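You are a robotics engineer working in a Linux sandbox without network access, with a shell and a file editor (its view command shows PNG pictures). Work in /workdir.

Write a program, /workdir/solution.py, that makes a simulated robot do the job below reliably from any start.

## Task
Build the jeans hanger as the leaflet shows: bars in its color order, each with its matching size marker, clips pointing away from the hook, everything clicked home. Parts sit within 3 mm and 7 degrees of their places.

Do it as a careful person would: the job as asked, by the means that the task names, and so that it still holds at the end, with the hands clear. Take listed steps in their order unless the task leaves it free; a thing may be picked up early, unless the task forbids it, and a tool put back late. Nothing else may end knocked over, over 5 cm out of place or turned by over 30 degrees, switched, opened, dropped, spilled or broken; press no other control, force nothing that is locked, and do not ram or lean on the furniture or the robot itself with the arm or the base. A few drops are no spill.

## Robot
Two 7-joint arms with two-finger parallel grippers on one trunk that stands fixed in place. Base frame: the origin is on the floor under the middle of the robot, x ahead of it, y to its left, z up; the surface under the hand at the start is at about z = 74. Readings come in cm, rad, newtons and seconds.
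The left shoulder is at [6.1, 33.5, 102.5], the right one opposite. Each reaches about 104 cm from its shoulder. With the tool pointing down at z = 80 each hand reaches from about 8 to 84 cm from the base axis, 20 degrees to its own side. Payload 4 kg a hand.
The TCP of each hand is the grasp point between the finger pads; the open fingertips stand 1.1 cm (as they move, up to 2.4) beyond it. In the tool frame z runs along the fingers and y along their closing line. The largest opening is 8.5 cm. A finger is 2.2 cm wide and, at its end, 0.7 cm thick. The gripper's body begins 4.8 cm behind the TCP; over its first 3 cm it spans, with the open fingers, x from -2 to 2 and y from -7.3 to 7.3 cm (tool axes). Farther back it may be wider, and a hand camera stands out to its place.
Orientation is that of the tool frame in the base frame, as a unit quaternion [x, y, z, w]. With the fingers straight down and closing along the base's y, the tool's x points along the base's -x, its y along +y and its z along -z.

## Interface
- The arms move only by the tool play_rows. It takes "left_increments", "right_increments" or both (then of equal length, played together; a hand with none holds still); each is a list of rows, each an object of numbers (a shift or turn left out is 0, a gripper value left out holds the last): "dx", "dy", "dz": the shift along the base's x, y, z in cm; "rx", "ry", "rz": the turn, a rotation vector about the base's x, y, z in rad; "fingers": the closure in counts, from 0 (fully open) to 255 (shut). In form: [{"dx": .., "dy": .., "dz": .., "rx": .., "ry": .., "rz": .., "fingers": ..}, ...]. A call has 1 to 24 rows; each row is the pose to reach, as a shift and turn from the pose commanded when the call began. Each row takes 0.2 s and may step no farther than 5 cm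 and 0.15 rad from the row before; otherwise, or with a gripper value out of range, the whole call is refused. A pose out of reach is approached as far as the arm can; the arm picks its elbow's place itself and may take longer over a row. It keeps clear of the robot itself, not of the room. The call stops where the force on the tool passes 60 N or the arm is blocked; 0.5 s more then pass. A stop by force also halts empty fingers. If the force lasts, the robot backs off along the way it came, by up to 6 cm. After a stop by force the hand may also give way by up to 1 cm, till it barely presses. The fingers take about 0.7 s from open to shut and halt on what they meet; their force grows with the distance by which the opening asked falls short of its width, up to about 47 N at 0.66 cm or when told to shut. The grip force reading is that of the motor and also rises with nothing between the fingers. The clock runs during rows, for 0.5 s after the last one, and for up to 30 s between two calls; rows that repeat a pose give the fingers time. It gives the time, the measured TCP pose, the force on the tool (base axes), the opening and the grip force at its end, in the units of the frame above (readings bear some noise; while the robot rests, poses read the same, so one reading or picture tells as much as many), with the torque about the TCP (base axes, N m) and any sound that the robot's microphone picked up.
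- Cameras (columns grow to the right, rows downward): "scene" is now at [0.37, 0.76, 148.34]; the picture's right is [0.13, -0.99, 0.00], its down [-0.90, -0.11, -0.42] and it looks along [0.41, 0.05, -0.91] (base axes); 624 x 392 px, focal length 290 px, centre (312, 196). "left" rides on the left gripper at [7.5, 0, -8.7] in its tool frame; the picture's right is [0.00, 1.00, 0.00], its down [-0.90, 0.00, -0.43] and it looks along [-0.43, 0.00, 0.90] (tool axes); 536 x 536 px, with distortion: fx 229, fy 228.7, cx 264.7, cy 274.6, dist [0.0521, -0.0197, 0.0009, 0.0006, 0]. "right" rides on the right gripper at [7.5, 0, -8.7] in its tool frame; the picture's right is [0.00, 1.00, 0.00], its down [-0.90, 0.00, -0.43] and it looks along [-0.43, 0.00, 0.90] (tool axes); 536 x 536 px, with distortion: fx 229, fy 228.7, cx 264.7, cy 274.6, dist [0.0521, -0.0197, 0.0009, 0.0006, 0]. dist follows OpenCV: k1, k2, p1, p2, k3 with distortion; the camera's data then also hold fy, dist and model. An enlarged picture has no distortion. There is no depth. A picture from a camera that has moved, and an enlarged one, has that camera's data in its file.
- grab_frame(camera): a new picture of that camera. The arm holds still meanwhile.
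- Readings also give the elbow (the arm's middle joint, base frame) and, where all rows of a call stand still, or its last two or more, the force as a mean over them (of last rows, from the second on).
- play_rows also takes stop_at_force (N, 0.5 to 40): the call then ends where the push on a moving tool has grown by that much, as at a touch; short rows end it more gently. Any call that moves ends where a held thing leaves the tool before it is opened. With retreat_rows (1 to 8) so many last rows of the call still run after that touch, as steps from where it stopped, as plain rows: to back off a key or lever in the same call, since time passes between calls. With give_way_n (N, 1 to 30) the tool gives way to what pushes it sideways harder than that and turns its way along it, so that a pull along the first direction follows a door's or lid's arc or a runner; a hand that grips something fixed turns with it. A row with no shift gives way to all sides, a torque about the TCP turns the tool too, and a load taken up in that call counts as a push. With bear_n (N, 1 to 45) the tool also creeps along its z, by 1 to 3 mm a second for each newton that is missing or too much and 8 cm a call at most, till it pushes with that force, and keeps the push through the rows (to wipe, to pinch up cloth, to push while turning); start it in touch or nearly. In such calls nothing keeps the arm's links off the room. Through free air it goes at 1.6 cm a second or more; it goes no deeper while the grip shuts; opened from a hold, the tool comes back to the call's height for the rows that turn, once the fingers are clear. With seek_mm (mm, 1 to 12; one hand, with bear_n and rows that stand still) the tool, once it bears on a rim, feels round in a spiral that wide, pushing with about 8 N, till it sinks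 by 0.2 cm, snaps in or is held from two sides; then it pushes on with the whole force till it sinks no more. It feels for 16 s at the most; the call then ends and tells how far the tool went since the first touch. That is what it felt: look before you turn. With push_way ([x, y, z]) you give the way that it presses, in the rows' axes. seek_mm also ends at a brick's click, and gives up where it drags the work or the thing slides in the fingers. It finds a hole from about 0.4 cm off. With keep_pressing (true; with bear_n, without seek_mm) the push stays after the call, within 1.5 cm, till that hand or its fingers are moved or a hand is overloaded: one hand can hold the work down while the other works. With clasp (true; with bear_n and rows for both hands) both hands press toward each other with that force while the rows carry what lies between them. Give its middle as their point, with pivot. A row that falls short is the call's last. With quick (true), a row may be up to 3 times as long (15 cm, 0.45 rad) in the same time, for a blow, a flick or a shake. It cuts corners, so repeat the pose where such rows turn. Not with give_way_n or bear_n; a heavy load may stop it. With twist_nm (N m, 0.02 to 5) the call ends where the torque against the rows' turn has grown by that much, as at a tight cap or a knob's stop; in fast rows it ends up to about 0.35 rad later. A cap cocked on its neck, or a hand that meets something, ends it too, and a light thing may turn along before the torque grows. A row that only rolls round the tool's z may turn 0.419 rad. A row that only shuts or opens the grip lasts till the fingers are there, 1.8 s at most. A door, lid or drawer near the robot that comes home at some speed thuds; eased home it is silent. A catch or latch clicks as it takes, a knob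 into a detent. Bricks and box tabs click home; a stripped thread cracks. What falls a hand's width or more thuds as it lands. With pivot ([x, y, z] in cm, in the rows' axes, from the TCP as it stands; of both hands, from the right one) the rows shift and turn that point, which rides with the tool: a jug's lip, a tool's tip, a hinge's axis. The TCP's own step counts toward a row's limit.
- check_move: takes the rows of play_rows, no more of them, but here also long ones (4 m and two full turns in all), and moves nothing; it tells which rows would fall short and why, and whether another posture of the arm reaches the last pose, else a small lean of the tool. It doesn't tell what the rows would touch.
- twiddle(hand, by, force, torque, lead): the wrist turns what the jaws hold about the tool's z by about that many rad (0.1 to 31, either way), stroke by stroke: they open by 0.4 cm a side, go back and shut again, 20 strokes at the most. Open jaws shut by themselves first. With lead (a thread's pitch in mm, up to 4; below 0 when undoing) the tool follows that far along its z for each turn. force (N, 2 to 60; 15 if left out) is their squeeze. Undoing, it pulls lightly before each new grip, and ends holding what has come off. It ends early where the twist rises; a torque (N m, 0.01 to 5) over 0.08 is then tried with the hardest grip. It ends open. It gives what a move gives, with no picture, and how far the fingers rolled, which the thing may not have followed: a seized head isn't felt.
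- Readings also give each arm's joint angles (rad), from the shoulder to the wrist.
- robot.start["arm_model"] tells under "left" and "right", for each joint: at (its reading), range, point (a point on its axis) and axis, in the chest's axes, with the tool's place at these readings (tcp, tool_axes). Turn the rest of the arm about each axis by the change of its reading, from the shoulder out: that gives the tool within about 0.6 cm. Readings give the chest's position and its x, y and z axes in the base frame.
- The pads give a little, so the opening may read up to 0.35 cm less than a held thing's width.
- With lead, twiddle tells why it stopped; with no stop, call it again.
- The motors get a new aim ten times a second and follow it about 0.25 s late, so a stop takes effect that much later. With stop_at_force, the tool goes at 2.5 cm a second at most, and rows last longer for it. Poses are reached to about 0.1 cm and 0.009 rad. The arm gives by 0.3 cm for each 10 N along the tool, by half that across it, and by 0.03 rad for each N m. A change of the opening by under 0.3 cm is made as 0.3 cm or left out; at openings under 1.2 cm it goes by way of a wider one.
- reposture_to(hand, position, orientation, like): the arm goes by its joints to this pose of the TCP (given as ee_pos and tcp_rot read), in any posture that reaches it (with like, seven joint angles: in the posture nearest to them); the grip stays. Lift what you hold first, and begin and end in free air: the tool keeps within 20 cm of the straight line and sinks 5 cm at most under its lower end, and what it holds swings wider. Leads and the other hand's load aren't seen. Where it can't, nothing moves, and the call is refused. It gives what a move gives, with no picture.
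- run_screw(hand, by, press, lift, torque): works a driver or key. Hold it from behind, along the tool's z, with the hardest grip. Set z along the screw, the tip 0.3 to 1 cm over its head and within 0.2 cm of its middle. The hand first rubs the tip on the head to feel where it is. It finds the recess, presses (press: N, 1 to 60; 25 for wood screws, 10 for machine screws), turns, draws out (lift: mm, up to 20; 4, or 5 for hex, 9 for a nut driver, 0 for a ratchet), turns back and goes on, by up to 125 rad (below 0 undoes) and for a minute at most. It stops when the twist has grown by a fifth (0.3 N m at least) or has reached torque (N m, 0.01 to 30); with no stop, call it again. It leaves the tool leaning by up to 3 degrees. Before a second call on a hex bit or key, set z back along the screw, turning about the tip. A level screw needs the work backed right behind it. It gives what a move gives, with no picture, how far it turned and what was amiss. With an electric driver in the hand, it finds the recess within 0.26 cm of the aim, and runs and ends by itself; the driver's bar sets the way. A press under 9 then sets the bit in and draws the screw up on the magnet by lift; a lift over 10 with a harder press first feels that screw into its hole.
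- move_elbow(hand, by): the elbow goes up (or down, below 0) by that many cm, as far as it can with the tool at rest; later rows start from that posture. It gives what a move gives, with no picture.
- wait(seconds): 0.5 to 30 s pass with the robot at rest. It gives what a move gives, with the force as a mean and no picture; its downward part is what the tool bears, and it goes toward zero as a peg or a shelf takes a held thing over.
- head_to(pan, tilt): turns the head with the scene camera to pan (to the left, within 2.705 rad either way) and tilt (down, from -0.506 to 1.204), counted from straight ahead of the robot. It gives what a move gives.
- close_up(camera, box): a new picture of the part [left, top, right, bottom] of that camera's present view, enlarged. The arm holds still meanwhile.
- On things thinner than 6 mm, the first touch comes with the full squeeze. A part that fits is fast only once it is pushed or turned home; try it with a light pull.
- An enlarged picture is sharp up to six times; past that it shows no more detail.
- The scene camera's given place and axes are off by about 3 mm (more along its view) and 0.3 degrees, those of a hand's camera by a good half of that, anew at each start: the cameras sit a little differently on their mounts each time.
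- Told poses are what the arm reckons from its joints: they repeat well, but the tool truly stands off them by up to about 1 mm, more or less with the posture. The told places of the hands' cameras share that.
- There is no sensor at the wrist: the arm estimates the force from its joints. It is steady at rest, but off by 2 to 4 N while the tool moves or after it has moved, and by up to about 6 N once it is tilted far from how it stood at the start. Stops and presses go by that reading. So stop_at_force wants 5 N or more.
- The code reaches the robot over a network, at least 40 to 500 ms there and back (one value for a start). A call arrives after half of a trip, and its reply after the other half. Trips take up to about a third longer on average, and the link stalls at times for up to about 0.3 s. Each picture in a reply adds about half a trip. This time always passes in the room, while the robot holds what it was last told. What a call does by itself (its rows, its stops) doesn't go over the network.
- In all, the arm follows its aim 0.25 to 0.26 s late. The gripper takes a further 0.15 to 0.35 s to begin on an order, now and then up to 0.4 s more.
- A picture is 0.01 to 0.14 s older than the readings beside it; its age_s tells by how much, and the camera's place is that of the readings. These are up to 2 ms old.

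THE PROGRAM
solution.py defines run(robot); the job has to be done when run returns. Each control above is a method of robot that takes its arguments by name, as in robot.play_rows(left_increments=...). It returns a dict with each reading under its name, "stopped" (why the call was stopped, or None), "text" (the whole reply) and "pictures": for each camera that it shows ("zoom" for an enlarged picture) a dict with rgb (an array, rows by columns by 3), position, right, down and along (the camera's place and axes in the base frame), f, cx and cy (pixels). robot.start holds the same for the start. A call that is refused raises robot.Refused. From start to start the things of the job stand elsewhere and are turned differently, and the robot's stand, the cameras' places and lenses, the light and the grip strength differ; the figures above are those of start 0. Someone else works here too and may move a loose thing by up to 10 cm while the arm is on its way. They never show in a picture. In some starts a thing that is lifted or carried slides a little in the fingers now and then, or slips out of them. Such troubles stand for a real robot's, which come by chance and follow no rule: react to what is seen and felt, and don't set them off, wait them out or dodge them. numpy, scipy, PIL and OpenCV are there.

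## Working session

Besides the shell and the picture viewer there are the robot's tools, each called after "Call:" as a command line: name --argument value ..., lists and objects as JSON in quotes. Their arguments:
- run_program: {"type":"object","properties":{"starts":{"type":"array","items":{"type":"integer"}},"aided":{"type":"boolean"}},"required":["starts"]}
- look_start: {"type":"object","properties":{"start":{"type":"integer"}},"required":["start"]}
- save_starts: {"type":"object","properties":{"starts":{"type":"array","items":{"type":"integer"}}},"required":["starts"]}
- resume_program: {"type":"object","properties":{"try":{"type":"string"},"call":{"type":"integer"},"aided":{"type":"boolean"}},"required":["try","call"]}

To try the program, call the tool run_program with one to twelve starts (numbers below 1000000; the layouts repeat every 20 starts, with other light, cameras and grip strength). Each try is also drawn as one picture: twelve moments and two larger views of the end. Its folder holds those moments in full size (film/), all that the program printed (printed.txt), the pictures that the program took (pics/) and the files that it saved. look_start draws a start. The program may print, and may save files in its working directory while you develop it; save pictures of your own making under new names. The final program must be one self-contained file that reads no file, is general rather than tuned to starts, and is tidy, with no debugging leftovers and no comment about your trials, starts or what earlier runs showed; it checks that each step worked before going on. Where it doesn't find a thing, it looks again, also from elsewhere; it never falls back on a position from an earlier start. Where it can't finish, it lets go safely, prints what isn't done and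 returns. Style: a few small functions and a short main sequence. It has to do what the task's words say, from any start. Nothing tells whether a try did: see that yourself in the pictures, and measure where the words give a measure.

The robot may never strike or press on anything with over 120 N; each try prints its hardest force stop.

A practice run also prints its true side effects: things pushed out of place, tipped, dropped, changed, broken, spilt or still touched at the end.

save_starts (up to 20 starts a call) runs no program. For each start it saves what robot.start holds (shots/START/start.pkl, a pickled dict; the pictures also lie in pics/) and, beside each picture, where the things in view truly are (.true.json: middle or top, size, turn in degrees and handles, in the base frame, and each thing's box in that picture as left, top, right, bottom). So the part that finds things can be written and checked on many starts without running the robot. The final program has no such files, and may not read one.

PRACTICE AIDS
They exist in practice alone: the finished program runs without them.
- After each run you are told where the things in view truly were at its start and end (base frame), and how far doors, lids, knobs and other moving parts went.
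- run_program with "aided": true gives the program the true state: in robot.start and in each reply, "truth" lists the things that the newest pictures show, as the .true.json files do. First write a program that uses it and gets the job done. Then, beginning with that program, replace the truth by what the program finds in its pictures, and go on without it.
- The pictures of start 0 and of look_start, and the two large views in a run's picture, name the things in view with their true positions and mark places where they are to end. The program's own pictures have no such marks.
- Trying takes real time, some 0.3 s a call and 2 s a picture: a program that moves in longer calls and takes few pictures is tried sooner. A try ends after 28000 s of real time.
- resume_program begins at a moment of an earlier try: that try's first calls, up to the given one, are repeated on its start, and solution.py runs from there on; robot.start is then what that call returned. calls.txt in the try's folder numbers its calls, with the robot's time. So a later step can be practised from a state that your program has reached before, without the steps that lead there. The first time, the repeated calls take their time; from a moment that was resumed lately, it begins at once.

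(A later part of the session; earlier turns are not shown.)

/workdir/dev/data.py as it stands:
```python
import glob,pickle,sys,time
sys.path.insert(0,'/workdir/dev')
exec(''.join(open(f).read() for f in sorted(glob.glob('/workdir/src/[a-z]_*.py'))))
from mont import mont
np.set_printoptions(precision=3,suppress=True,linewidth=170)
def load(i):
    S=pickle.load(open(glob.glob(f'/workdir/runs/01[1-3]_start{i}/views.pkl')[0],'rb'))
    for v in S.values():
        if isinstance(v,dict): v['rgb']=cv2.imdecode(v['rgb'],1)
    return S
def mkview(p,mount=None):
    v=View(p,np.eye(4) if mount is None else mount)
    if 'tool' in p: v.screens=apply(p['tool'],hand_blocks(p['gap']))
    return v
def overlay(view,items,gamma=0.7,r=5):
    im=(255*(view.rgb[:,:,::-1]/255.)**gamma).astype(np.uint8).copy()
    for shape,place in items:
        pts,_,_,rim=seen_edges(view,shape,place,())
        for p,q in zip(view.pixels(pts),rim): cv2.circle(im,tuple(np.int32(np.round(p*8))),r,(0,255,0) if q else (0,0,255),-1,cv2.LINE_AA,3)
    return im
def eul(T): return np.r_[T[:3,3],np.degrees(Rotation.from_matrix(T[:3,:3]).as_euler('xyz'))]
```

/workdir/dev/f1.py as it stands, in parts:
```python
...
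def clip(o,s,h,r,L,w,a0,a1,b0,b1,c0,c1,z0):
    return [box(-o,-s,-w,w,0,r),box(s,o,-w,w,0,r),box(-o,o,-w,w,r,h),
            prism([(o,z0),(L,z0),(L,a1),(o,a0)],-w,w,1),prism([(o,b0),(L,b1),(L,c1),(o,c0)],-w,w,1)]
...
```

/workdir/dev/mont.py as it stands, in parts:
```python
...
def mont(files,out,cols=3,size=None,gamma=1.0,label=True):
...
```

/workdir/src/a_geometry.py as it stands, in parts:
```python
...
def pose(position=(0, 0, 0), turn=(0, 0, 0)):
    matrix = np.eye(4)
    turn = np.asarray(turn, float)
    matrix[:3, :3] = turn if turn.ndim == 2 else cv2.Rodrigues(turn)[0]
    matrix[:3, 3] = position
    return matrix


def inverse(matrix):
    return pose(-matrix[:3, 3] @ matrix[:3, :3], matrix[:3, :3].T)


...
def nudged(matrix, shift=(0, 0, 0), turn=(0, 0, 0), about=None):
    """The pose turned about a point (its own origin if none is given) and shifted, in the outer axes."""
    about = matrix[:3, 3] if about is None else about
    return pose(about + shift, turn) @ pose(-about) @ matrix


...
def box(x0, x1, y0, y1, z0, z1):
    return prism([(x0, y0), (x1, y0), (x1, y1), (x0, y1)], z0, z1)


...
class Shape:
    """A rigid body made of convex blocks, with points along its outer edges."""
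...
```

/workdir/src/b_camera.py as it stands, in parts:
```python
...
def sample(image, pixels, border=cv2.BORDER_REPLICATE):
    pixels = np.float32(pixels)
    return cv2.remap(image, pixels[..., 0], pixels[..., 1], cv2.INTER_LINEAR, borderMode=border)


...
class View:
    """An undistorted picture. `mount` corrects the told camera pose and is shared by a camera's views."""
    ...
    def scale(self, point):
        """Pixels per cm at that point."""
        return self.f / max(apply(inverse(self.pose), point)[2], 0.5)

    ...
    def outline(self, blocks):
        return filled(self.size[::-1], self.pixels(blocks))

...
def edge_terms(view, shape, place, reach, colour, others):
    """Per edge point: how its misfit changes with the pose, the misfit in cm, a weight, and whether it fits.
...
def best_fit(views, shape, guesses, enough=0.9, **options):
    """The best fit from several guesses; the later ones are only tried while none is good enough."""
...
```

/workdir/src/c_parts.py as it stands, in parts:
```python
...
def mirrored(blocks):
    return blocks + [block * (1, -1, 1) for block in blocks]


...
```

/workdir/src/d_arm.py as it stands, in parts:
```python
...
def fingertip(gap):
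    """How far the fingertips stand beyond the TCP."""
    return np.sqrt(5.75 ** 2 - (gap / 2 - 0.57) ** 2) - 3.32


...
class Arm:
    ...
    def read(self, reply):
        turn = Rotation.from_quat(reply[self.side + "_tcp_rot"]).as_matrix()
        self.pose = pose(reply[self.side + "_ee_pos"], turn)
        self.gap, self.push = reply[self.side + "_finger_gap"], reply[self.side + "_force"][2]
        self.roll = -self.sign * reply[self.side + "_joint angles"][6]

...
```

View /workdir/start0/pics/000_scene.png

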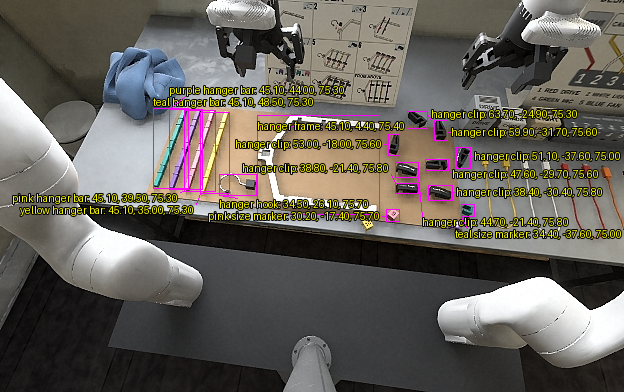

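```bash
cd /workdir; cat dev/mont.py; cat > /tmp/v.py <<'E'
exec(open('/workdir/dev/data.py').read())
ims=[]
for i in range(0,20):
    S=load(i); ims.append(S['scene']['rgb'][:,:,::-1])
print(ims[0].shape, {k:v['rgb'].shape for k,v in S.items() if isinstance(v,dict)})
rows=[np.hstack(ims[k:k+3]) for k in (0,3,6,9)]
cv2.imwrite('/tmp/m.png',np.vstack(rows))
for t in S['truth']: print(t)
E
python3 /tmp/v.py
```

```text
import cv2,numpy as np,sys,glob
def mont(files,out,cols=3,size=None,gamma=1.0,label=True):
    ims=[]
    for f in files:
        im=cv2.imread(f) if isinstance(f,str) else f
        if size: im=cv2.resize(im,(size,int(size*im.shape[0]/im.shape[1])),interpolation=cv2.INTER_AREA)
        if gamma!=1: im=(255*(im/255.)**gamma).astype(np.uint8)
        im=im.copy()
        if label and isinstance(f,str): cv2.putText(im,f.split('/')[-1][:-4],(4,16),0,0.5,(0,255,255),1)
        ims.append(im)
    h=max(i.shape[0] for i in ims); w=max(i.shape[1] for i in ims)
    rows=(len(ims)+cols-1)//cols
    M=np.zeros((rows*h,cols*w,3),np.uint8)
    for k,im in enumerate(ims):
        M[k//cols*h:k//cols*h+im.shape[0],k%cols*w:k%cols*w+im.shape[1]]=im
    cv2.imwrite(out,M)
if __name__=='__main__':
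    import argparse
    a=argparse.ArgumentParser(); a.add_argument('out'); a.add_argument('files',nargs='+'); a.add_argument('-c',type=int,default=3); a.add_argument('-s',type=int); a.add_argument('-g',type=float,default=1.0)
    a=a.parse_args(); mont(a.files,a.out,a.c,a.s,a.g)
(392, 624, 3) {'left_stereo0': (536, 536, 3), 'left_stereo1': (536, 536, 3), 'left_stereo2': (536, 536, 3), 'right_stereo0': (536, 536, 3), 'right_stereo1': (536, 536, 3), 'right_stereo2': (536, 536, 3), 'scene': (392, 624, 3), 'tile0': (392, 624, 3), 'tile1': (392, 624, 3), 'tile2': (392, 624, 3), 'tile3': (392, 624, 3), 'leaflet': (392, 624, 3), 'left_fingers0': (536, 536, 3), 'right_fingers0': (536, 536, 3), 'near0': (536, 536, 3), 'near1': (536, 536, 3), 'near2': (536, 536, 3), 'near3': (536, 536, 3), 'near4': (536, 536, 3), 'near5': (536, 536, 3), 'near6': (536, 536, 3), 'near7': (536, 536, 3)}
{'name': 'hanger frame', 'centre': [40.1, 9.3, 75.4], 'size': [34.7, 29.4, 1.6], 'yaw': -90.0, 'tilt': 0, 'foot_top_z': [74.6, 76.2]}
{'name': 'hanger hook', 'centre': [29.5, 31.1, 75.7], 'size': [10.5, 6.6, 2.2], 'yaw': -90.0, 'tilt': 0, 'foot_top_z': [74.6, 76.8]}
{'name': 'pink hanger bar', 'centre': [40.1, 44.5, 75.3], 'size': [1.5, 28.0, 1.4], 'yaw': -90.0, 'tilt': 0, 'foot_top_z': [74.6, 76.0]}
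{'name': 'teal hanger bar', 'centre': [40.1, 53.5, 75.3], 'size': [1.5, 28.0, 1.4], 'yaw': -90.0, 'tilt': 0, 'foot_top_z': [74.6, 76.0]}
{'name': 'yellow hanger bar', 'centre': [40.1, 40.0, 75.3], 'size': [1.5, 28.0, 1.4], 'yaw': -90.0, 'tilt': 0, 'foot_top_z': [74.6, 76.0]}
{'name': 'purple hanger bar', 'centre': [40.1, 49.0, 75.3], 'size': [1.5, 28.0, 1.4], 'yaw': -90.0, 'tilt': 0, 'foot_top_z': [74.6, 76.0]}
{'name': 'hanger clip', 'centre': [32.1, -14.1, 75.6], 'size': [5.8, 2.0, 2.4], 'yaw': -63.0, 'tilt': 90, 'foot_top_z': [74.6, 76.6]}
{'name': 'hanger clip', 'centre': [39.7, -16.4, 75.8], 'size': [5.8, 2.0, 2.4], 'yaw': -98.0, 'tilt': 0, 'foot_top_z': [74.6, 77.0]}
{'name': 'hanger clip', 'centre': [44.8, -14.5, 75.6], 'size': [5.8, 2.0, 2.4], 'yaw': 81.0, 'tilt': 90, 'foot_top_z': [74.6, 76.6]}
{'name': 'hanger clip', 'centre': [27.2, -14.0, 75.6], 'size': [5.8, 2.0, 2.4], 'yaw': 79.0, 'tilt': 90, 'foot_top_z': [74.6, 76.6]}
{'name': 'hanger clip', 'centre': [34.8, -30.4, 75.6], 'size': [5.8, 2.0, 2.4], 'yaw': 130.0, 'tilt': 90, 'foot_top_z': [74.6, 76.6]}
{'name': 'hanger clip', 'centre': [40.0, -25.4, 75.8], 'size': [5.8, 2.0, 2.4], 'yaw': -87.0, 'tilt': 0, 'foot_top_z': [74.6, 77.0]}
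{'name': 'hanger clip', 'centre': [45.3, -24.2, 75.6], 'size': [5.8, 2.0, 2.4], 'yaw': -27.0, 'tilt': 90, 'foot_top_z': [74.6, 76.6]}
{'name': 'hanger clip', 'centre': [52.3, -25.4, 75.8], 'size': [5.8, 2.0, 2.4], 'yaw': -98.0, 'tilt': 0, 'foot_top_z': [74.6, 77.0]}
{'name': 'pink size marker', 'centre': [32.2, -19.8, 75.7], 'size': [2.3, 2.0, 2.2], 'yaw': 6.0, 'tilt': 0, 'foot_top_z': [74.6, 76.8]}
{'name': 'teal size marker', 'centre': [27.1, -28.4, 75.7], 'size': [2.3, 2.0, 2.2], 'yaw': -90.0, 'tilt': 0, 'foot_top_z': [74.6, 76.8]}
```

View /tmp/m.png

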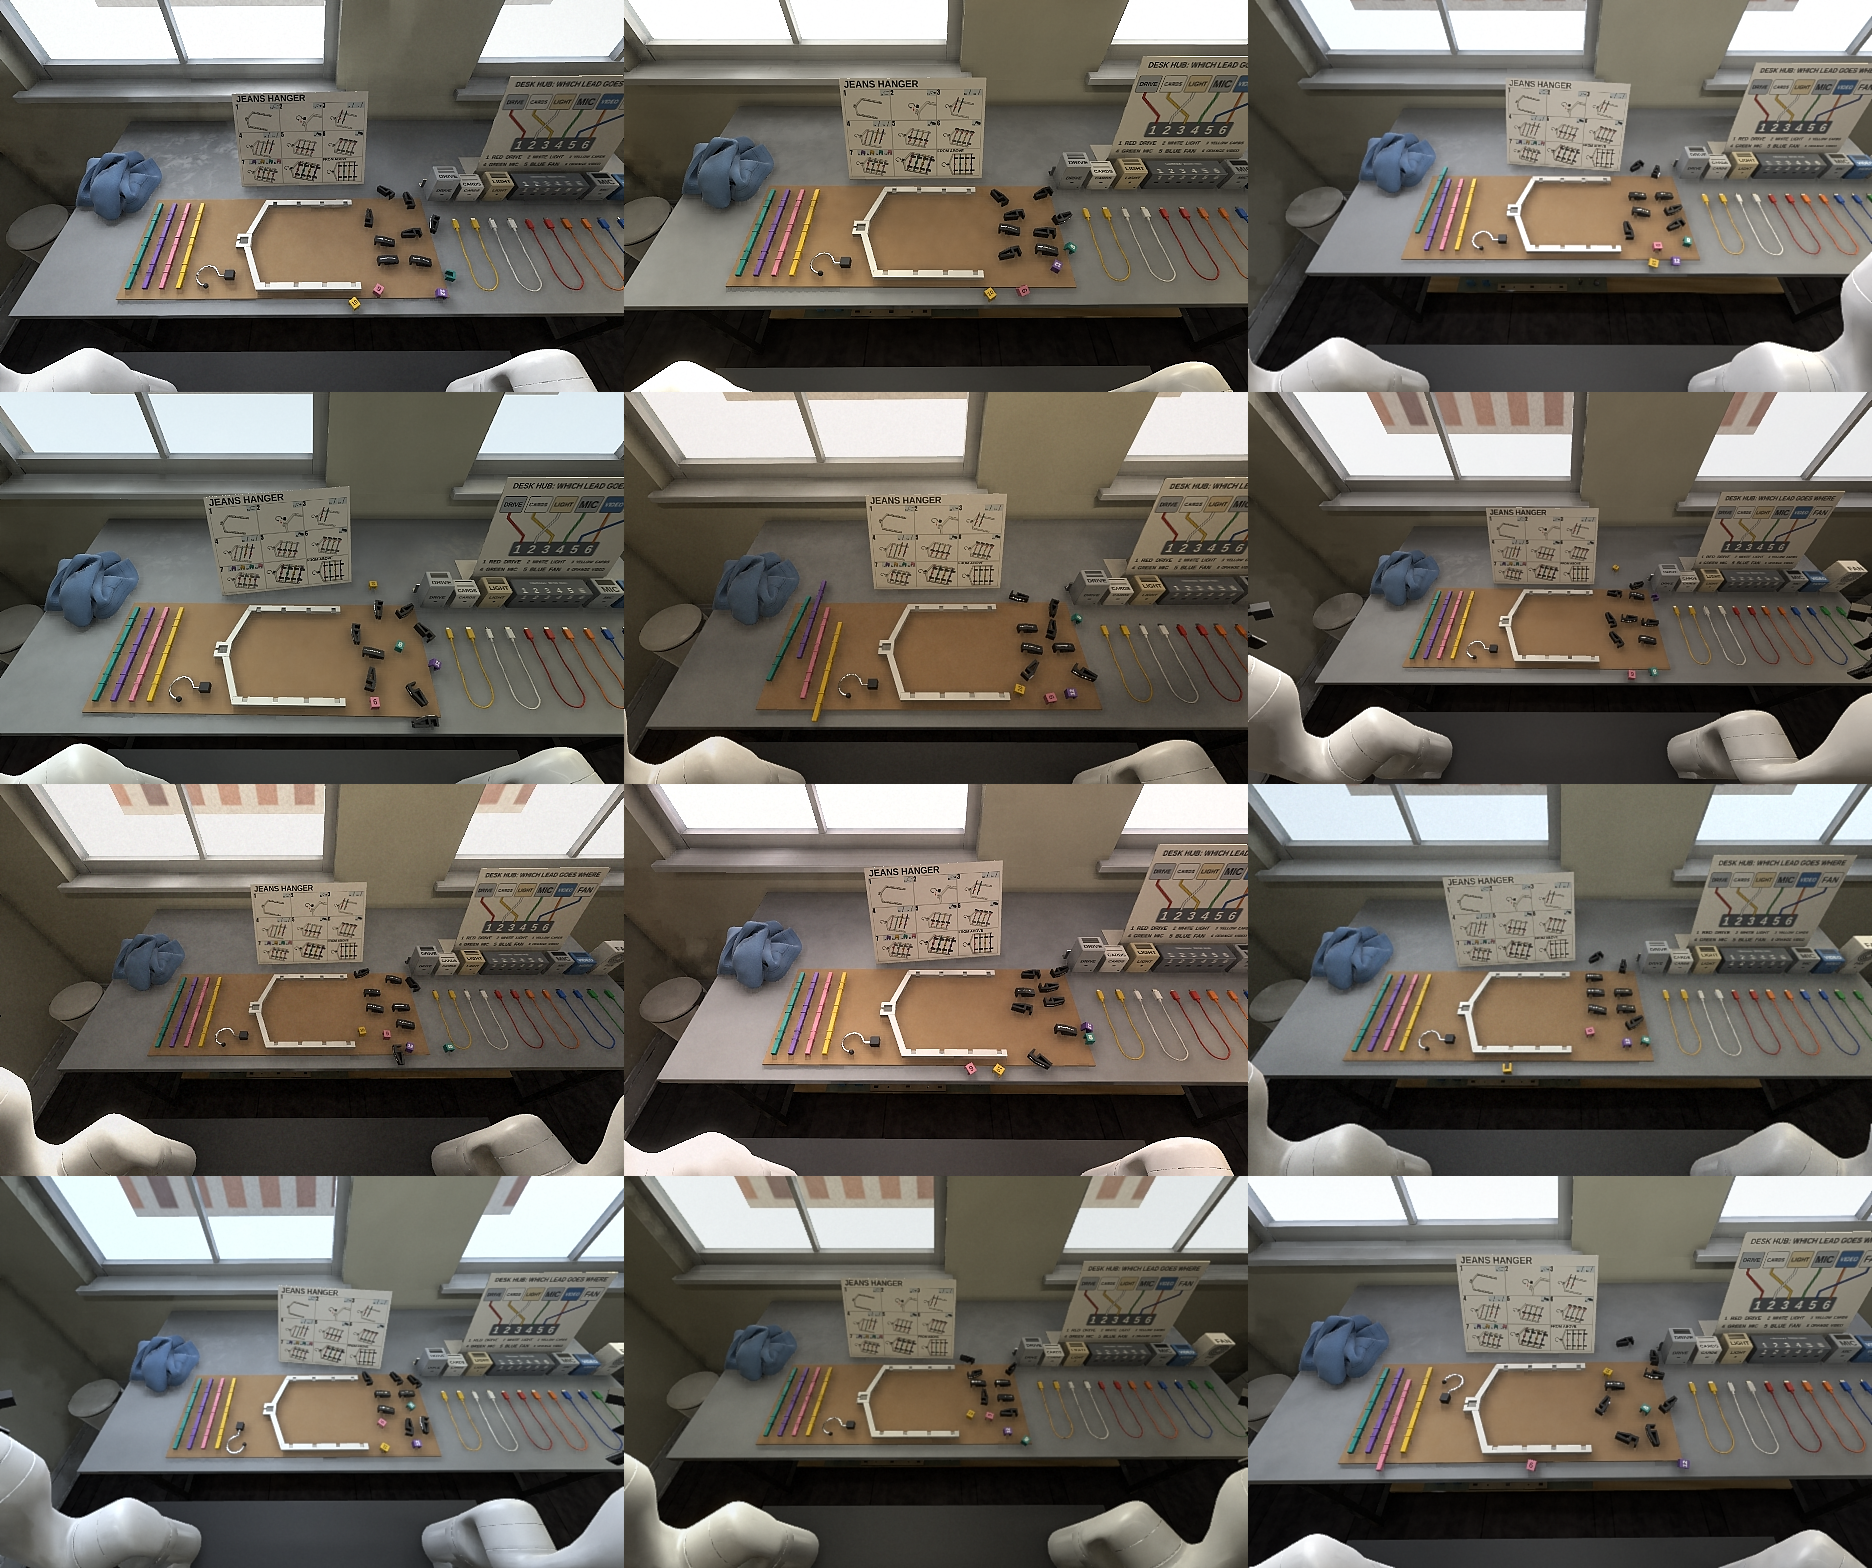

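```bash
cd /workdir; cat > /tmp/v.py <<'E'
exec(open('/workdir/dev/data.py').read())
ims=[]
for i,s in ((0,'left'),(3,'right'),(7,'right')):
    S=load(i); p=S[s+'_fingers0']; v=View(p,np.eye(4))
    g=p['gap']; tip=fingertip(g)
    sh=Shape(mirrored([box(-1.1,1.1,g/2,g/2+0.75,tip-3.75,tip)]),0.1,0.0)
    ims.append(overlay(v,[(sh,p['tool'])],0.5,r=6)); print(g,v.scale(p['tool'][:3,3]))
mont(ims,'/tmp/m.png',3)
ims=[load(i)['tile3']['rgb'][:,:,::-1] for i in (0,3,7,10,11,5)]
mont(ims,'/tmp/m2.png',3,gamma=0.7)
import pickle
st=pickle.load(open('/workdir/shots/0/start.pkl','rb'))
print(st['arm_model']['right']); print(st.keys())
E
python3 /tmp/v.py
```

```text
6.05 46.23486673593193
6.04 45.6985681696169
6.05 46.1857441437672
{'at': [-0.71524, 0.57631, -1.40988, 1.49557, 0.56968, 1.54514, 2.46353], 'range': [[-3.05433, 3.05433], [-2.19911, 2.19911], [-3.05433, 3.05433], [0.03491, 2.53073], [-3.05433, 3.05433], [-2.04204, 2.04204], [-3.05433, 3.05433]], 'point': [[6.0, -33.0, -12.84], [5.65, -33.41, 0.0], [13.89, -41.41, 17.64], [22.21, -48.5, 35.62], [38.08, -34.98, 35.46], [46.31, -28.31, 35.21], [46.33, -28.3, 18.46]], 'axis': [[0.0, 0.0, 1.0], [0.6558, 0.755, 0.0], [-0.4114, 0.3574, -0.8384], [-0.5197, 0.6637, 0.5379], [-0.7775, -0.6284, 0.0241], [-0.6286, 0.7777, -0.0015], [-0.0021, 0.0002, 1.0]], 'slides': [False, False, False, False, False, False, False], 'tcp': [46.36, -28.3, 4.26], 'tool_axes': [[-1.0, -0.0017, -0.0021], [-0.0017, 1.0, -0.0002], [0.0021, -0.0002, -1.0]]}
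dict_keys(['stopped', 'text', 'clock', 'left_ee_pos', 'left_tcp_rot', 'left_force', 'left_wrist_torque', 'left_finger_gap', 'left_grasp_force', 'left_joint angles', 'left_elbow', 'right_ee_pos', 'right_tcp_rot', 'right_force', 'right_wrist_torque', 'right_finger_gap', 'right_grasp_force', 'right_joint angles', 'right_elbow', 'chest position', 'chest axes', 'head pan, tilt', 'pictures', 'arm_model'])
```

View /tmp/m.png

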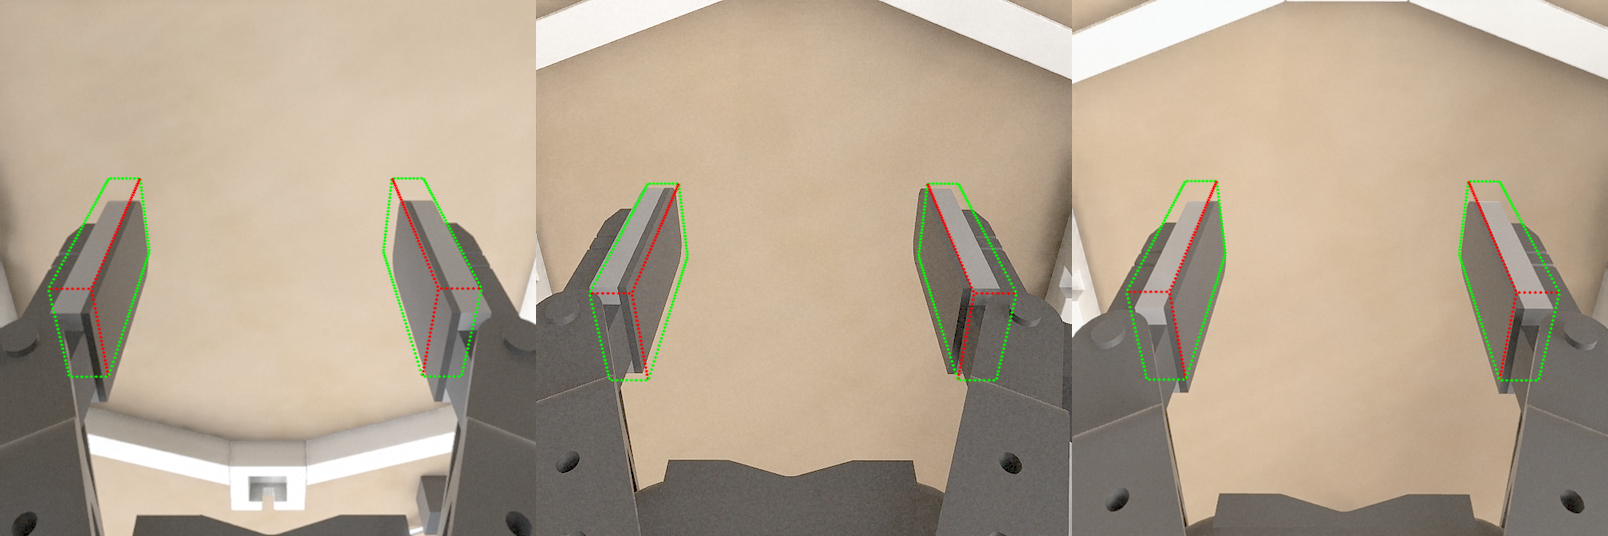

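View /tmp/m2.png

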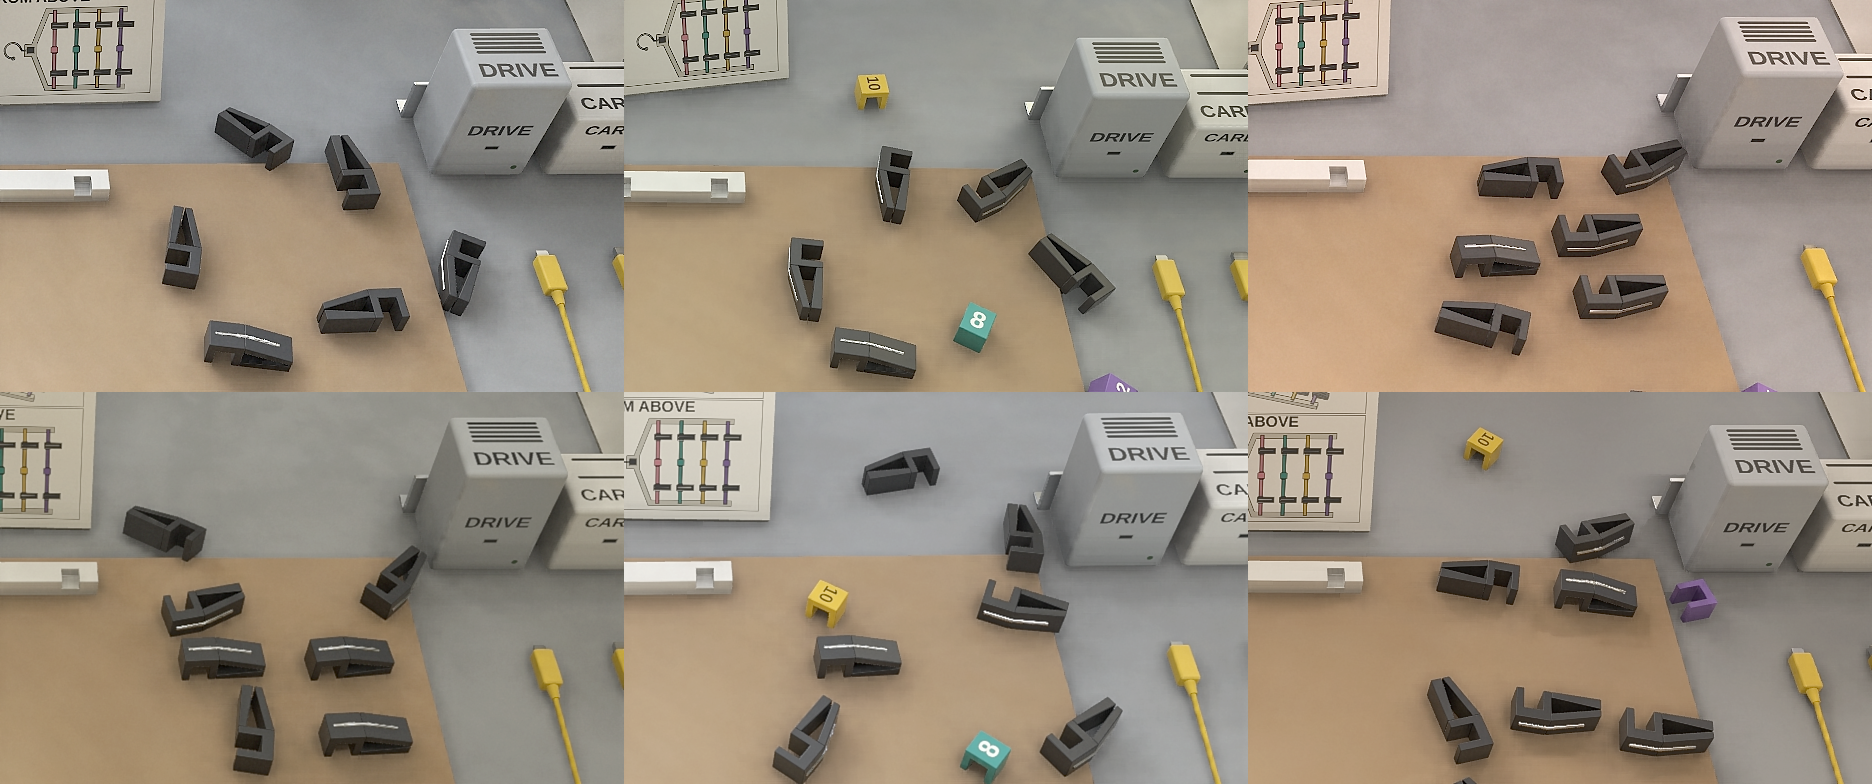

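```bash
cd /workdir; cat > /tmp/v.py <<'E'
exec(open('/workdir/dev/data.py').read())
def pads(g):
    tip=fingertip(g)
    return Shape(mirrored([box(-1.1,1.1,g/2,g/2+0.75,tip-3.75,tip)]),0.1,0.0)
ims=[];R=[]
for i in range(20):
  S=load(i)
  for s in ('left','right'):
    p=S[s+'_fingers0']; v=View(p,np.eye(4)); T=p['tool']
    sh=pads(p['gap']); 
    keep=(sh.points[:,2]>fingertip(p['gap'])-3.74)|(np.abs(sh.points[:,1])<p['gap']/2+0.01)
    keep&=~((sh.points[:,0]>1.09)&(np.abs(sh.points[:,1])<p['gap']/2+0.01))
    sh.points,sh.first,sh.second=sh.points[keep],sh.first[keep],sh.second[keep]
    t=time.time()
    r=best_fit([v],sh,[nudged(T,d) for d in (0*X,0.3*X,-0.3*X,.3*Y,-.3*Y,0.3*Z,-0.3*Z)],0.93,slack=(.3,.3,.3,.003,.003,.003),widest=0.5)
    d=eul(inverse(T)@r.place); R.append(d)
    print(i,s,np.round(d,2),'%.2f %.2fs'%(r.share,time.time()-t))
    if len(ims)<6 and (i in (0,3) or r.share<0.8): ims.append(overlay(v,[(sh,r.place)],0.5,r=6))
print(np.mean(R,0),np.std(R,0))
mont(ims,'/tmp/m.png',3)
E
python3 /tmp/v.py
```

```text
0 left [-0.12  0.1  -0.48 -0.01 -0.01 -0.02] 0.63 0.08s
0 right [-0.1   0.14 -0.01  0.04 -0.01 -0.02] 0.74 0.07s
1 left [-0.09  0.11 -0.5  -0.05 -0.01 -0.  ] 0.66 0.07s
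1 right [-0.05 -0.18 -0.12  0.02 -0.02  0.02] 0.67 0.07s
2 left [-0.39  0.04  0.02 -0.01 -0.05  0.  ] 0.71 0.07s
2 right [-0.02  0.02 -0.09 -0.   -0.05  0.03] 0.74 0.07s
3 left [-0.26 -0.15  0.02 -0.01 -0.04 -0.02] 0.70 0.07s
3 right [-0.15 -0.15  0.12 -0.04 -0.02  0.02] 0.71 0.07s
4 left [-0.11  0.11  0.02  0.05  0.01 -0.06] 0.70 0.07s
4 right [-0.25 -0.14  0.08 -0.02  0.   -0.01] 0.83 0.07s
5 left [-0.25  0.06  0.06 -0.   -0.04 -0.01] 0.72 0.07s
5 right [ 0.05  0.02 -0.2   0.01 -0.02 -0.01] 0.66 0.07s
6 left [-0.01  0.05 -0.17 -0.02 -0.05 -0.01] 0.70 0.07s
6 right [-0.09 -0.09  0.01  0.09 -0.02 -0.01] 0.66 0.07s
7 left [-0.2  -0.19  0.03 -0.02 -0.04 -0.  ] 0.74 0.07s
7 right [-0.46  0.02 -0.11 -0.03 -0.03  0.02] 0.71 0.07s
8 left [-0.11 -0.17  0.03 -0.04 -0.05 -0.01] 0.64 0.07s
8 right [-0.08 -0.07 -0.12 -0.05 -0.02  0.01] 0.60 0.07s
9 left [-0.05  0.01 -0.22 -0.01 -0.04  0.01] 0.68 0.07s
9 right [-0.08  0.   -0.28  0.02 -0.03 -0.01] 0.67 0.07s
10 left [-0.19 -0.03 -0.05  0.02 -0.05  0.02] 0.71 0.07s
10 right [-0.08 -0.06 -0.01 -0.    0.01  0.03] 0.62 0.07s
11 left [-0.07  0.15 -0.26 -0.06 -0.03 -0.  ] 0.64 0.07s
11 right [-0.24 -0.04 -0.18 -0.02 -0.05  0.01] 0.65 0.07s
12 left [-0.18 -0.02 -0.16  0.01 -0.04 -0.01] 0.72 0.07s
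12 right [-0.42  0.08  0.33  0.02 -0.03 -0.01] 0.66 0.07s
13 left [-0.17 -0.06  0.16  0.01 -0.04 -0.02] 0.71 0.07s
13 right [-0.22  0.28 -0.07 -0.   -0.03 -0.01] 0.66 0.07s
14 left [-0.    0.1  -0.47  0.01 -0.03 -0.02] 0.62 0.07s
14 right [ 0.07  0.1  -0.19 -0.08 -0.03 -0.  ] 0.65 0.07s
15 left [-0.04  0.01 -0.15  0.01 -0.05 -0.02] 0.63 0.07s
15 right [-0.19 -0.04  0.07 -0.02  0.01  0.02] 0.84 0.07s
16 left [-0.09 -0.03 -0.14  0.03 -0.04 -0.03] 0.70 0.07s
16 right [ 0.03 -0.19 -0.05  0.01 -0.02  0.  ] 0.71 0.08s
17 left [-0.13 -0.06 -0.03 -0.01 -0.03  0.01] 0.64 0.07s
17 right [-0.12  0.02 -0.12 -0.03 -0.05 -0.01] 0.69 0.07s
18 left [-0.08  0.12 -0.4   0.05 -0.02  0.  ] 0.62 0.07s
18 right [-0.06  0.17 -0.17  0.01 -0.03 -0.02] 0.60 0.07s
19 left [-0.39 -0.05  0.43 -0.03 -0.04  0.  ] 0.63 0.07s
19 right [-0.06 -0.08  0.04  0.01  0.01  0.01] 0.67 0.07s
[-0.137 -0.002 -0.084 -0.004 -0.028 -0.003] [0.122 0.108 0.19  0.032 0.017 0.017]
```

View /tmp/m.png

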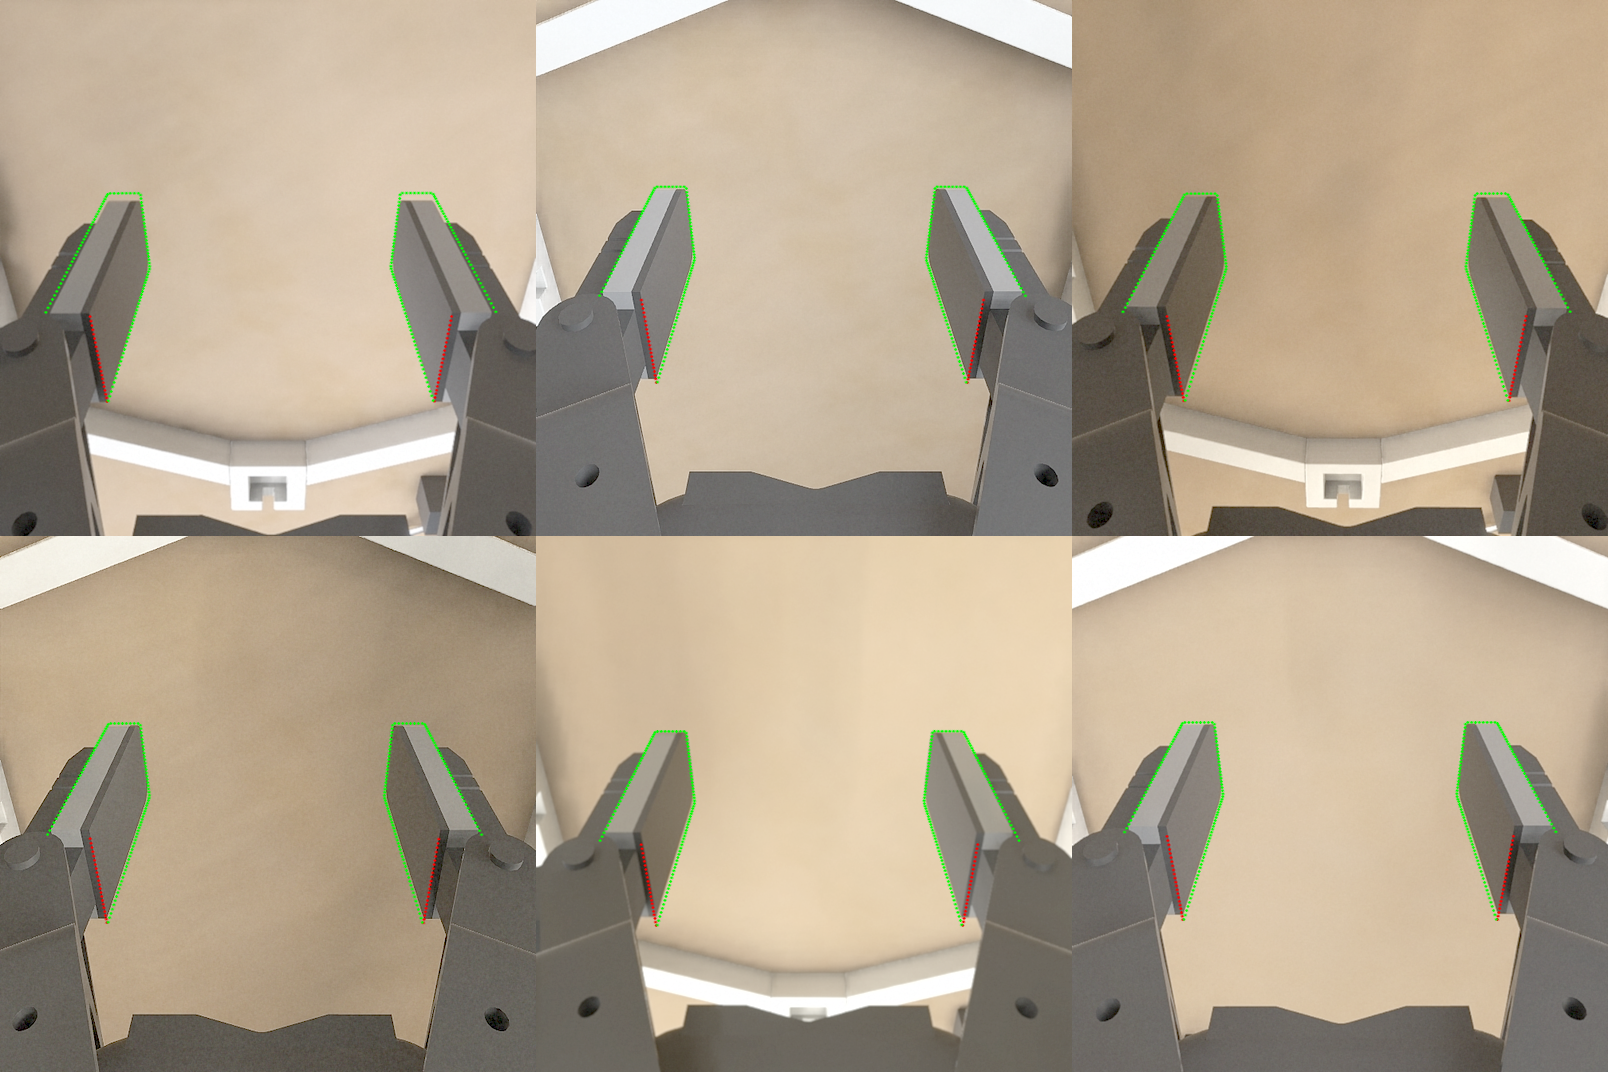

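```bash
cd /workdir; cat > /tmp/v.py <<'E'
exec(open('/workdir/dev/data.py').read())
V=[]
for i in range(20):
  S=load(i)
  for s in ('left','right'):
    p=S[s+'_fingers0']; V.append((View(p,np.eye(4)),p['tool'],p['gap']))
def pads(g,w=1.1,th=0.75,dy=0,L=3.75):
    tip=fingertip(g)
    sh=Shape(mirrored([box(-w,w,g/2+dy,g/2+dy+th,tip-L,tip)]),0.05,0.0)
    x,y,z=sh.points.T; inner=np.abs(y)<g/2+dy+0.01
    keep=(z>tip-0.6)&~((x>w-0.01)&inner)|(inner&(x<-w+0.01)&(z>tip-2.5))
    sh.points,sh.first,sh.second=sh.points[keep],sh.first[keep],sh.second[keep]
    return sh
def go(**k):
    R=[]
    for v,T,g in V[:k.pop('n',40)]:
        sh=pads(g,**k)
        o=dict(slack=(.3,.3,.3,.003,.003,.003))
        r=best_fit([v],sh,[nudged(T,d) for d in (0*X,0.3*X,-0.3*X,.3*Y,-.3*Y,0.3*Z,-0.3*Z)],0.95,widest=0.5,**o)
        r=fit([v],sh,r.place,widest=0.2,**o)
        res=edge_terms(v,sh,r.place,0.1,None,())[1]
        R.append([*eul(inverse(T)@r.place)[:3],r.share,np.mean(np.minimum(np.abs(res),0.06))*10])
    return np.array(R)
for k in [{},dict(w=1.0),dict(w=1.05),dict(w=1.15),dict(th=0.7),dict(th=0.65),dict(th=.8),dict(dy=0.03),dict(dy=-0.03),dict(dy=0.06)]:
    R=go(n=16,**k); print(k,R.mean(0),R.std(0))
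print(go())
E
python3 /tmp/v.py
```

```text
{} [-0.13  -0.015 -0.126  0.748  0.288] [0.154 0.111 0.175 0.079 0.068]
{'w': 1.0} [-0.126 -0.016 -0.087  0.999  0.078] [0.136 0.111 0.192 0.001 0.007]
{'w': 1.05} [-0.126 -0.016 -0.132  0.992  0.19 ] [0.138 0.112 0.191 0.01  0.012]
{'w': 1.15} [-0.023 -0.014 -0.078  0.699  0.151] [0.155 0.109 0.185 0.086 0.087]
{'th': 0.7} [-0.042 -0.016 -0.076  0.823  0.145] [0.139 0.111 0.188 0.018 0.022]
{'th': 0.65} [-0.024 -0.016 -0.068  0.821  0.105] [0.135 0.111 0.191 0.005 0.008]
{'th': 0.8} [-0.13  -0.014 -0.131  0.652  0.303] [0.138 0.108 0.177 0.091 0.101]
{'dy': 0.03} [-0.213 -0.015 -0.035  0.857  0.293] [0.147 0.112 0.192 0.083 0.027]
{'dy': -0.03} [-0.055 -0.012 -0.219  0.666  0.276] [0.161 0.106 0.172 0.083 0.094]
{'dy': 0.06} [-0.273 -0.016  0.067  0.925  0.263] [0.146 0.114 0.194 0.041 0.017]
[[-0.114  0.103 -0.513  0.752  0.189]
 [ 0.02   0.141 -0.021  0.785  0.169]
 [ 0.051  0.105 -0.525  0.752  0.139]
 [-0.016 -0.177 -0.193  0.88   0.324]
 [-0.396  0.035  0.026  0.657  0.336]
 [-0.015  0.018 -0.133  0.669  0.334]
 [-0.269 -0.151 -0.009  0.57   0.348]
 [-0.134 -0.149  0.061  0.769  0.312]
 [-0.257  0.099 -0.067  0.702  0.322]
 [-0.257 -0.138 -0.003  0.719  0.323]
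 [-0.231  0.06   0.013  0.736  0.333]
 [ 0.097  0.02  -0.273  0.826  0.32 ]
 [ 0.007  0.052 -0.225  0.694  0.345]
 [ 0.017 -0.095 -0.005  0.835  0.197]
 [-0.188 -0.184 -0.024  0.744  0.33 ]
 [-0.39   0.029 -0.117  0.872  0.296]
 [-0.121 -0.161  0.008  0.64   0.327]
 [ 0.074 -0.048 -0.035  0.752  0.132]
 [-0.034  0.008 -0.293  0.636  0.343]
 [-0.067 -0.001 -0.35   0.731  0.331]
 [-0.189 -0.032 -0.078  0.748  0.336]
 [-0.042 -0.057 -0.031  0.752  0.12 ]
 [-0.061  0.162 -0.338  0.595  0.337]
 [-0.124 -0.035 -0.177  0.756  0.187]
 [-0.179 -0.031 -0.182  0.587  0.329]
 [-0.389  0.081  0.245  0.909  0.326]
 [-0.163 -0.064  0.135  0.62   0.341]
 [-0.081  0.278 -0.056  0.752  0.135]
 [ 0.013  0.097 -0.549  0.698  0.34 ]
 [ 0.088  0.112 -0.266  0.694  0.344]
 [-0.042  0.009 -0.185  0.57   0.348]
 [-0.215 -0.036 -0.014  0.69   0.331]
 [-0.078 -0.038 -0.192  0.756  0.324]
 [ 0.132 -0.189 -0.063  0.785  0.172]
 [-0.118 -0.058 -0.086  0.69   0.327]
 [-0.087  0.034 -0.139  0.674  0.328]
 [-0.081  0.111 -0.49   0.682  0.344]
 [ 0.055  0.171 -0.206  0.76   0.207]
 [-0.368 -0.045  0.368  0.736  0.335]
 [-0.063 -0.078  0.027  0.752  0.125]]
```

```bash
cd /workdir; python3 - <<'E'
s=open('/tmp/v.py').read()
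s=s[:s.index('for k in [{}')]
s+='''
for k in [dict(w=1.0),dict(w=1.05,th=0.65),dict(w=1.05,th=0.7),dict(w=1.0,th=0.7),dict(w=1.0,th=0.65),dict(w=1.1,th=0.6),dict(w=1.1,th=0.55),dict(w=1.0,th=0.7,dy=-0.03),dict(w=1.05,th=0.65,dy=-0.02)]:
    R=go(**k); print(k,R.mean(0),R.std(0))
'''
exec(s)
E
```

```text
{'w': 1.0} [-0.104 -0.003 -0.088  1.     0.078] [0.124 0.108 0.199 0.001 0.006]
{'w': 1.05, 'th': 0.65} [-0.068 -0.003 -0.12   0.823  0.202] [0.124 0.108 0.196 0.022 0.015]
{'w': 1.05, 'th': 0.7} [-0.07  -0.003 -0.137  0.93   0.178] [0.123 0.108 0.196 0.035 0.007]
{'w': 1.0, 'th': 0.7} [-0.105 -0.002 -0.087  0.907  0.118] [0.124 0.108 0.199 0.006 0.006]
{'w': 1.0, 'th': 0.65} [-0.11  -0.002 -0.082  0.903  0.11 ] [0.123 0.108 0.198 0.005 0.013]
{'w': 1.1, 'th': 0.6} [ 0.006 -0.002 -0.067  0.809  0.119] [0.123 0.108 0.198 0.01  0.007]
{'w': 1.1, 'th': 0.55} [ 0.001 -0.002 -0.067  0.789  0.124] [0.124 0.108 0.198 0.005 0.008]
{'w': 1.0, 'th': 0.7, 'dy': -0.03} [-0.024 -0.003 -0.207  0.939  0.124] [0.122 0.107 0.197 0.033 0.006]
{'w': 1.05, 'th': 0.65, 'dy': -0.02} [-0.005 -0.003 -0.182  0.823  0.184] [0.122 0.107 0.194 0.021 0.027]
```

```bash
cd /workdir; cat > /tmp/v.py <<'E'
exec(open('/workdir/dev/data.py').read())
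def standing_points(views, level):
    """Points of whatever stands above the level, from the first view's edges matched in the other views."""
    first = views[0]
    eye, size = first.pose[:3, 3], first.size
    pixels = np.stack(np.meshgrid(*map(np.arange, size)), -1)
    rays = np.dstack([(pixels - first.centre) / first.f, np.ones(size[::-1])]) @ first.pose[:3, :3].T
    details = [cv2.GaussianBlur(v.tone,(0,0),0.3) - cv2.GaussianBlur(v.tone, (0, 0), 3) for v in views]
    depths = 1 / np.linspace(1 / 14, 1 / 90, 110)
    costs = []
    for depth in depths:
        points = eye + depth * rays
        misfit = sum(np.sum((sample(d, v.pixels(points)) - details[0]) ** 2, -1) for v, d in zip(views[1:], details[1:]))
        costs.append(cv2.blur(misfit, (7, 7)))
    costs = np.array(costs)
    best = costs.argmin(0)
    texture = cv2.blur(np.sum(details[0] ** 2, -1), (7, 7))
    far=np.abs(np.arange(len(depths))[:,None,None]-best)>4
    second=np.where(far,costs,np.inf).min(0)
    low=costs.min(0)
    good = (texture > 2e-4) & (low < 0.6*texture)&(second>2*low)&(first.outline(first.screens)==0)&(best>0)
    good&= np.sum(details[0]**2,-1)>texture
    pts=eye + depths[best][...,None] * rays
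    return pts,good
ims=[]
for i in map(int,sys.argv[1:]):
    S=load(i); G=np.zeros((140*4,100*4,3),np.uint8)
    for s in ('left','right'):
        V=[mkview(S[f'{s}_stereo{k}']) for k in range(3)]
        t=time.time(); pts,good=standing_points(V,74); print(time.time()-t,good.sum())
        im=V[0].rgb[:,:,::-1].copy(); col=cv2.applyColorMap(np.uint8(np.clip((pts[...,2]-72)*8,0,255)),cv2.COLORMAP_JET); im[good]=col[good]; ims.append(im)
        for p,c in sorted(zip(pts[good],col[good]),key=lambda q:q[0][2]):
            if 0<p[0]<100 and abs(p[1])<70: G[int((70-p[1])*4),int((100-p[0])*4-1e-6)]=c
    ims.append(np.transpose(G,(1,0,2)))
mont(ims,'/tmp/m.png',3)
E
python3 /tmp/v.py 0 7
```

```text
3.493222951889038 25093
3.2721505165100098 17248
3.434248447418213 26001
3.170376777648926 15311
```

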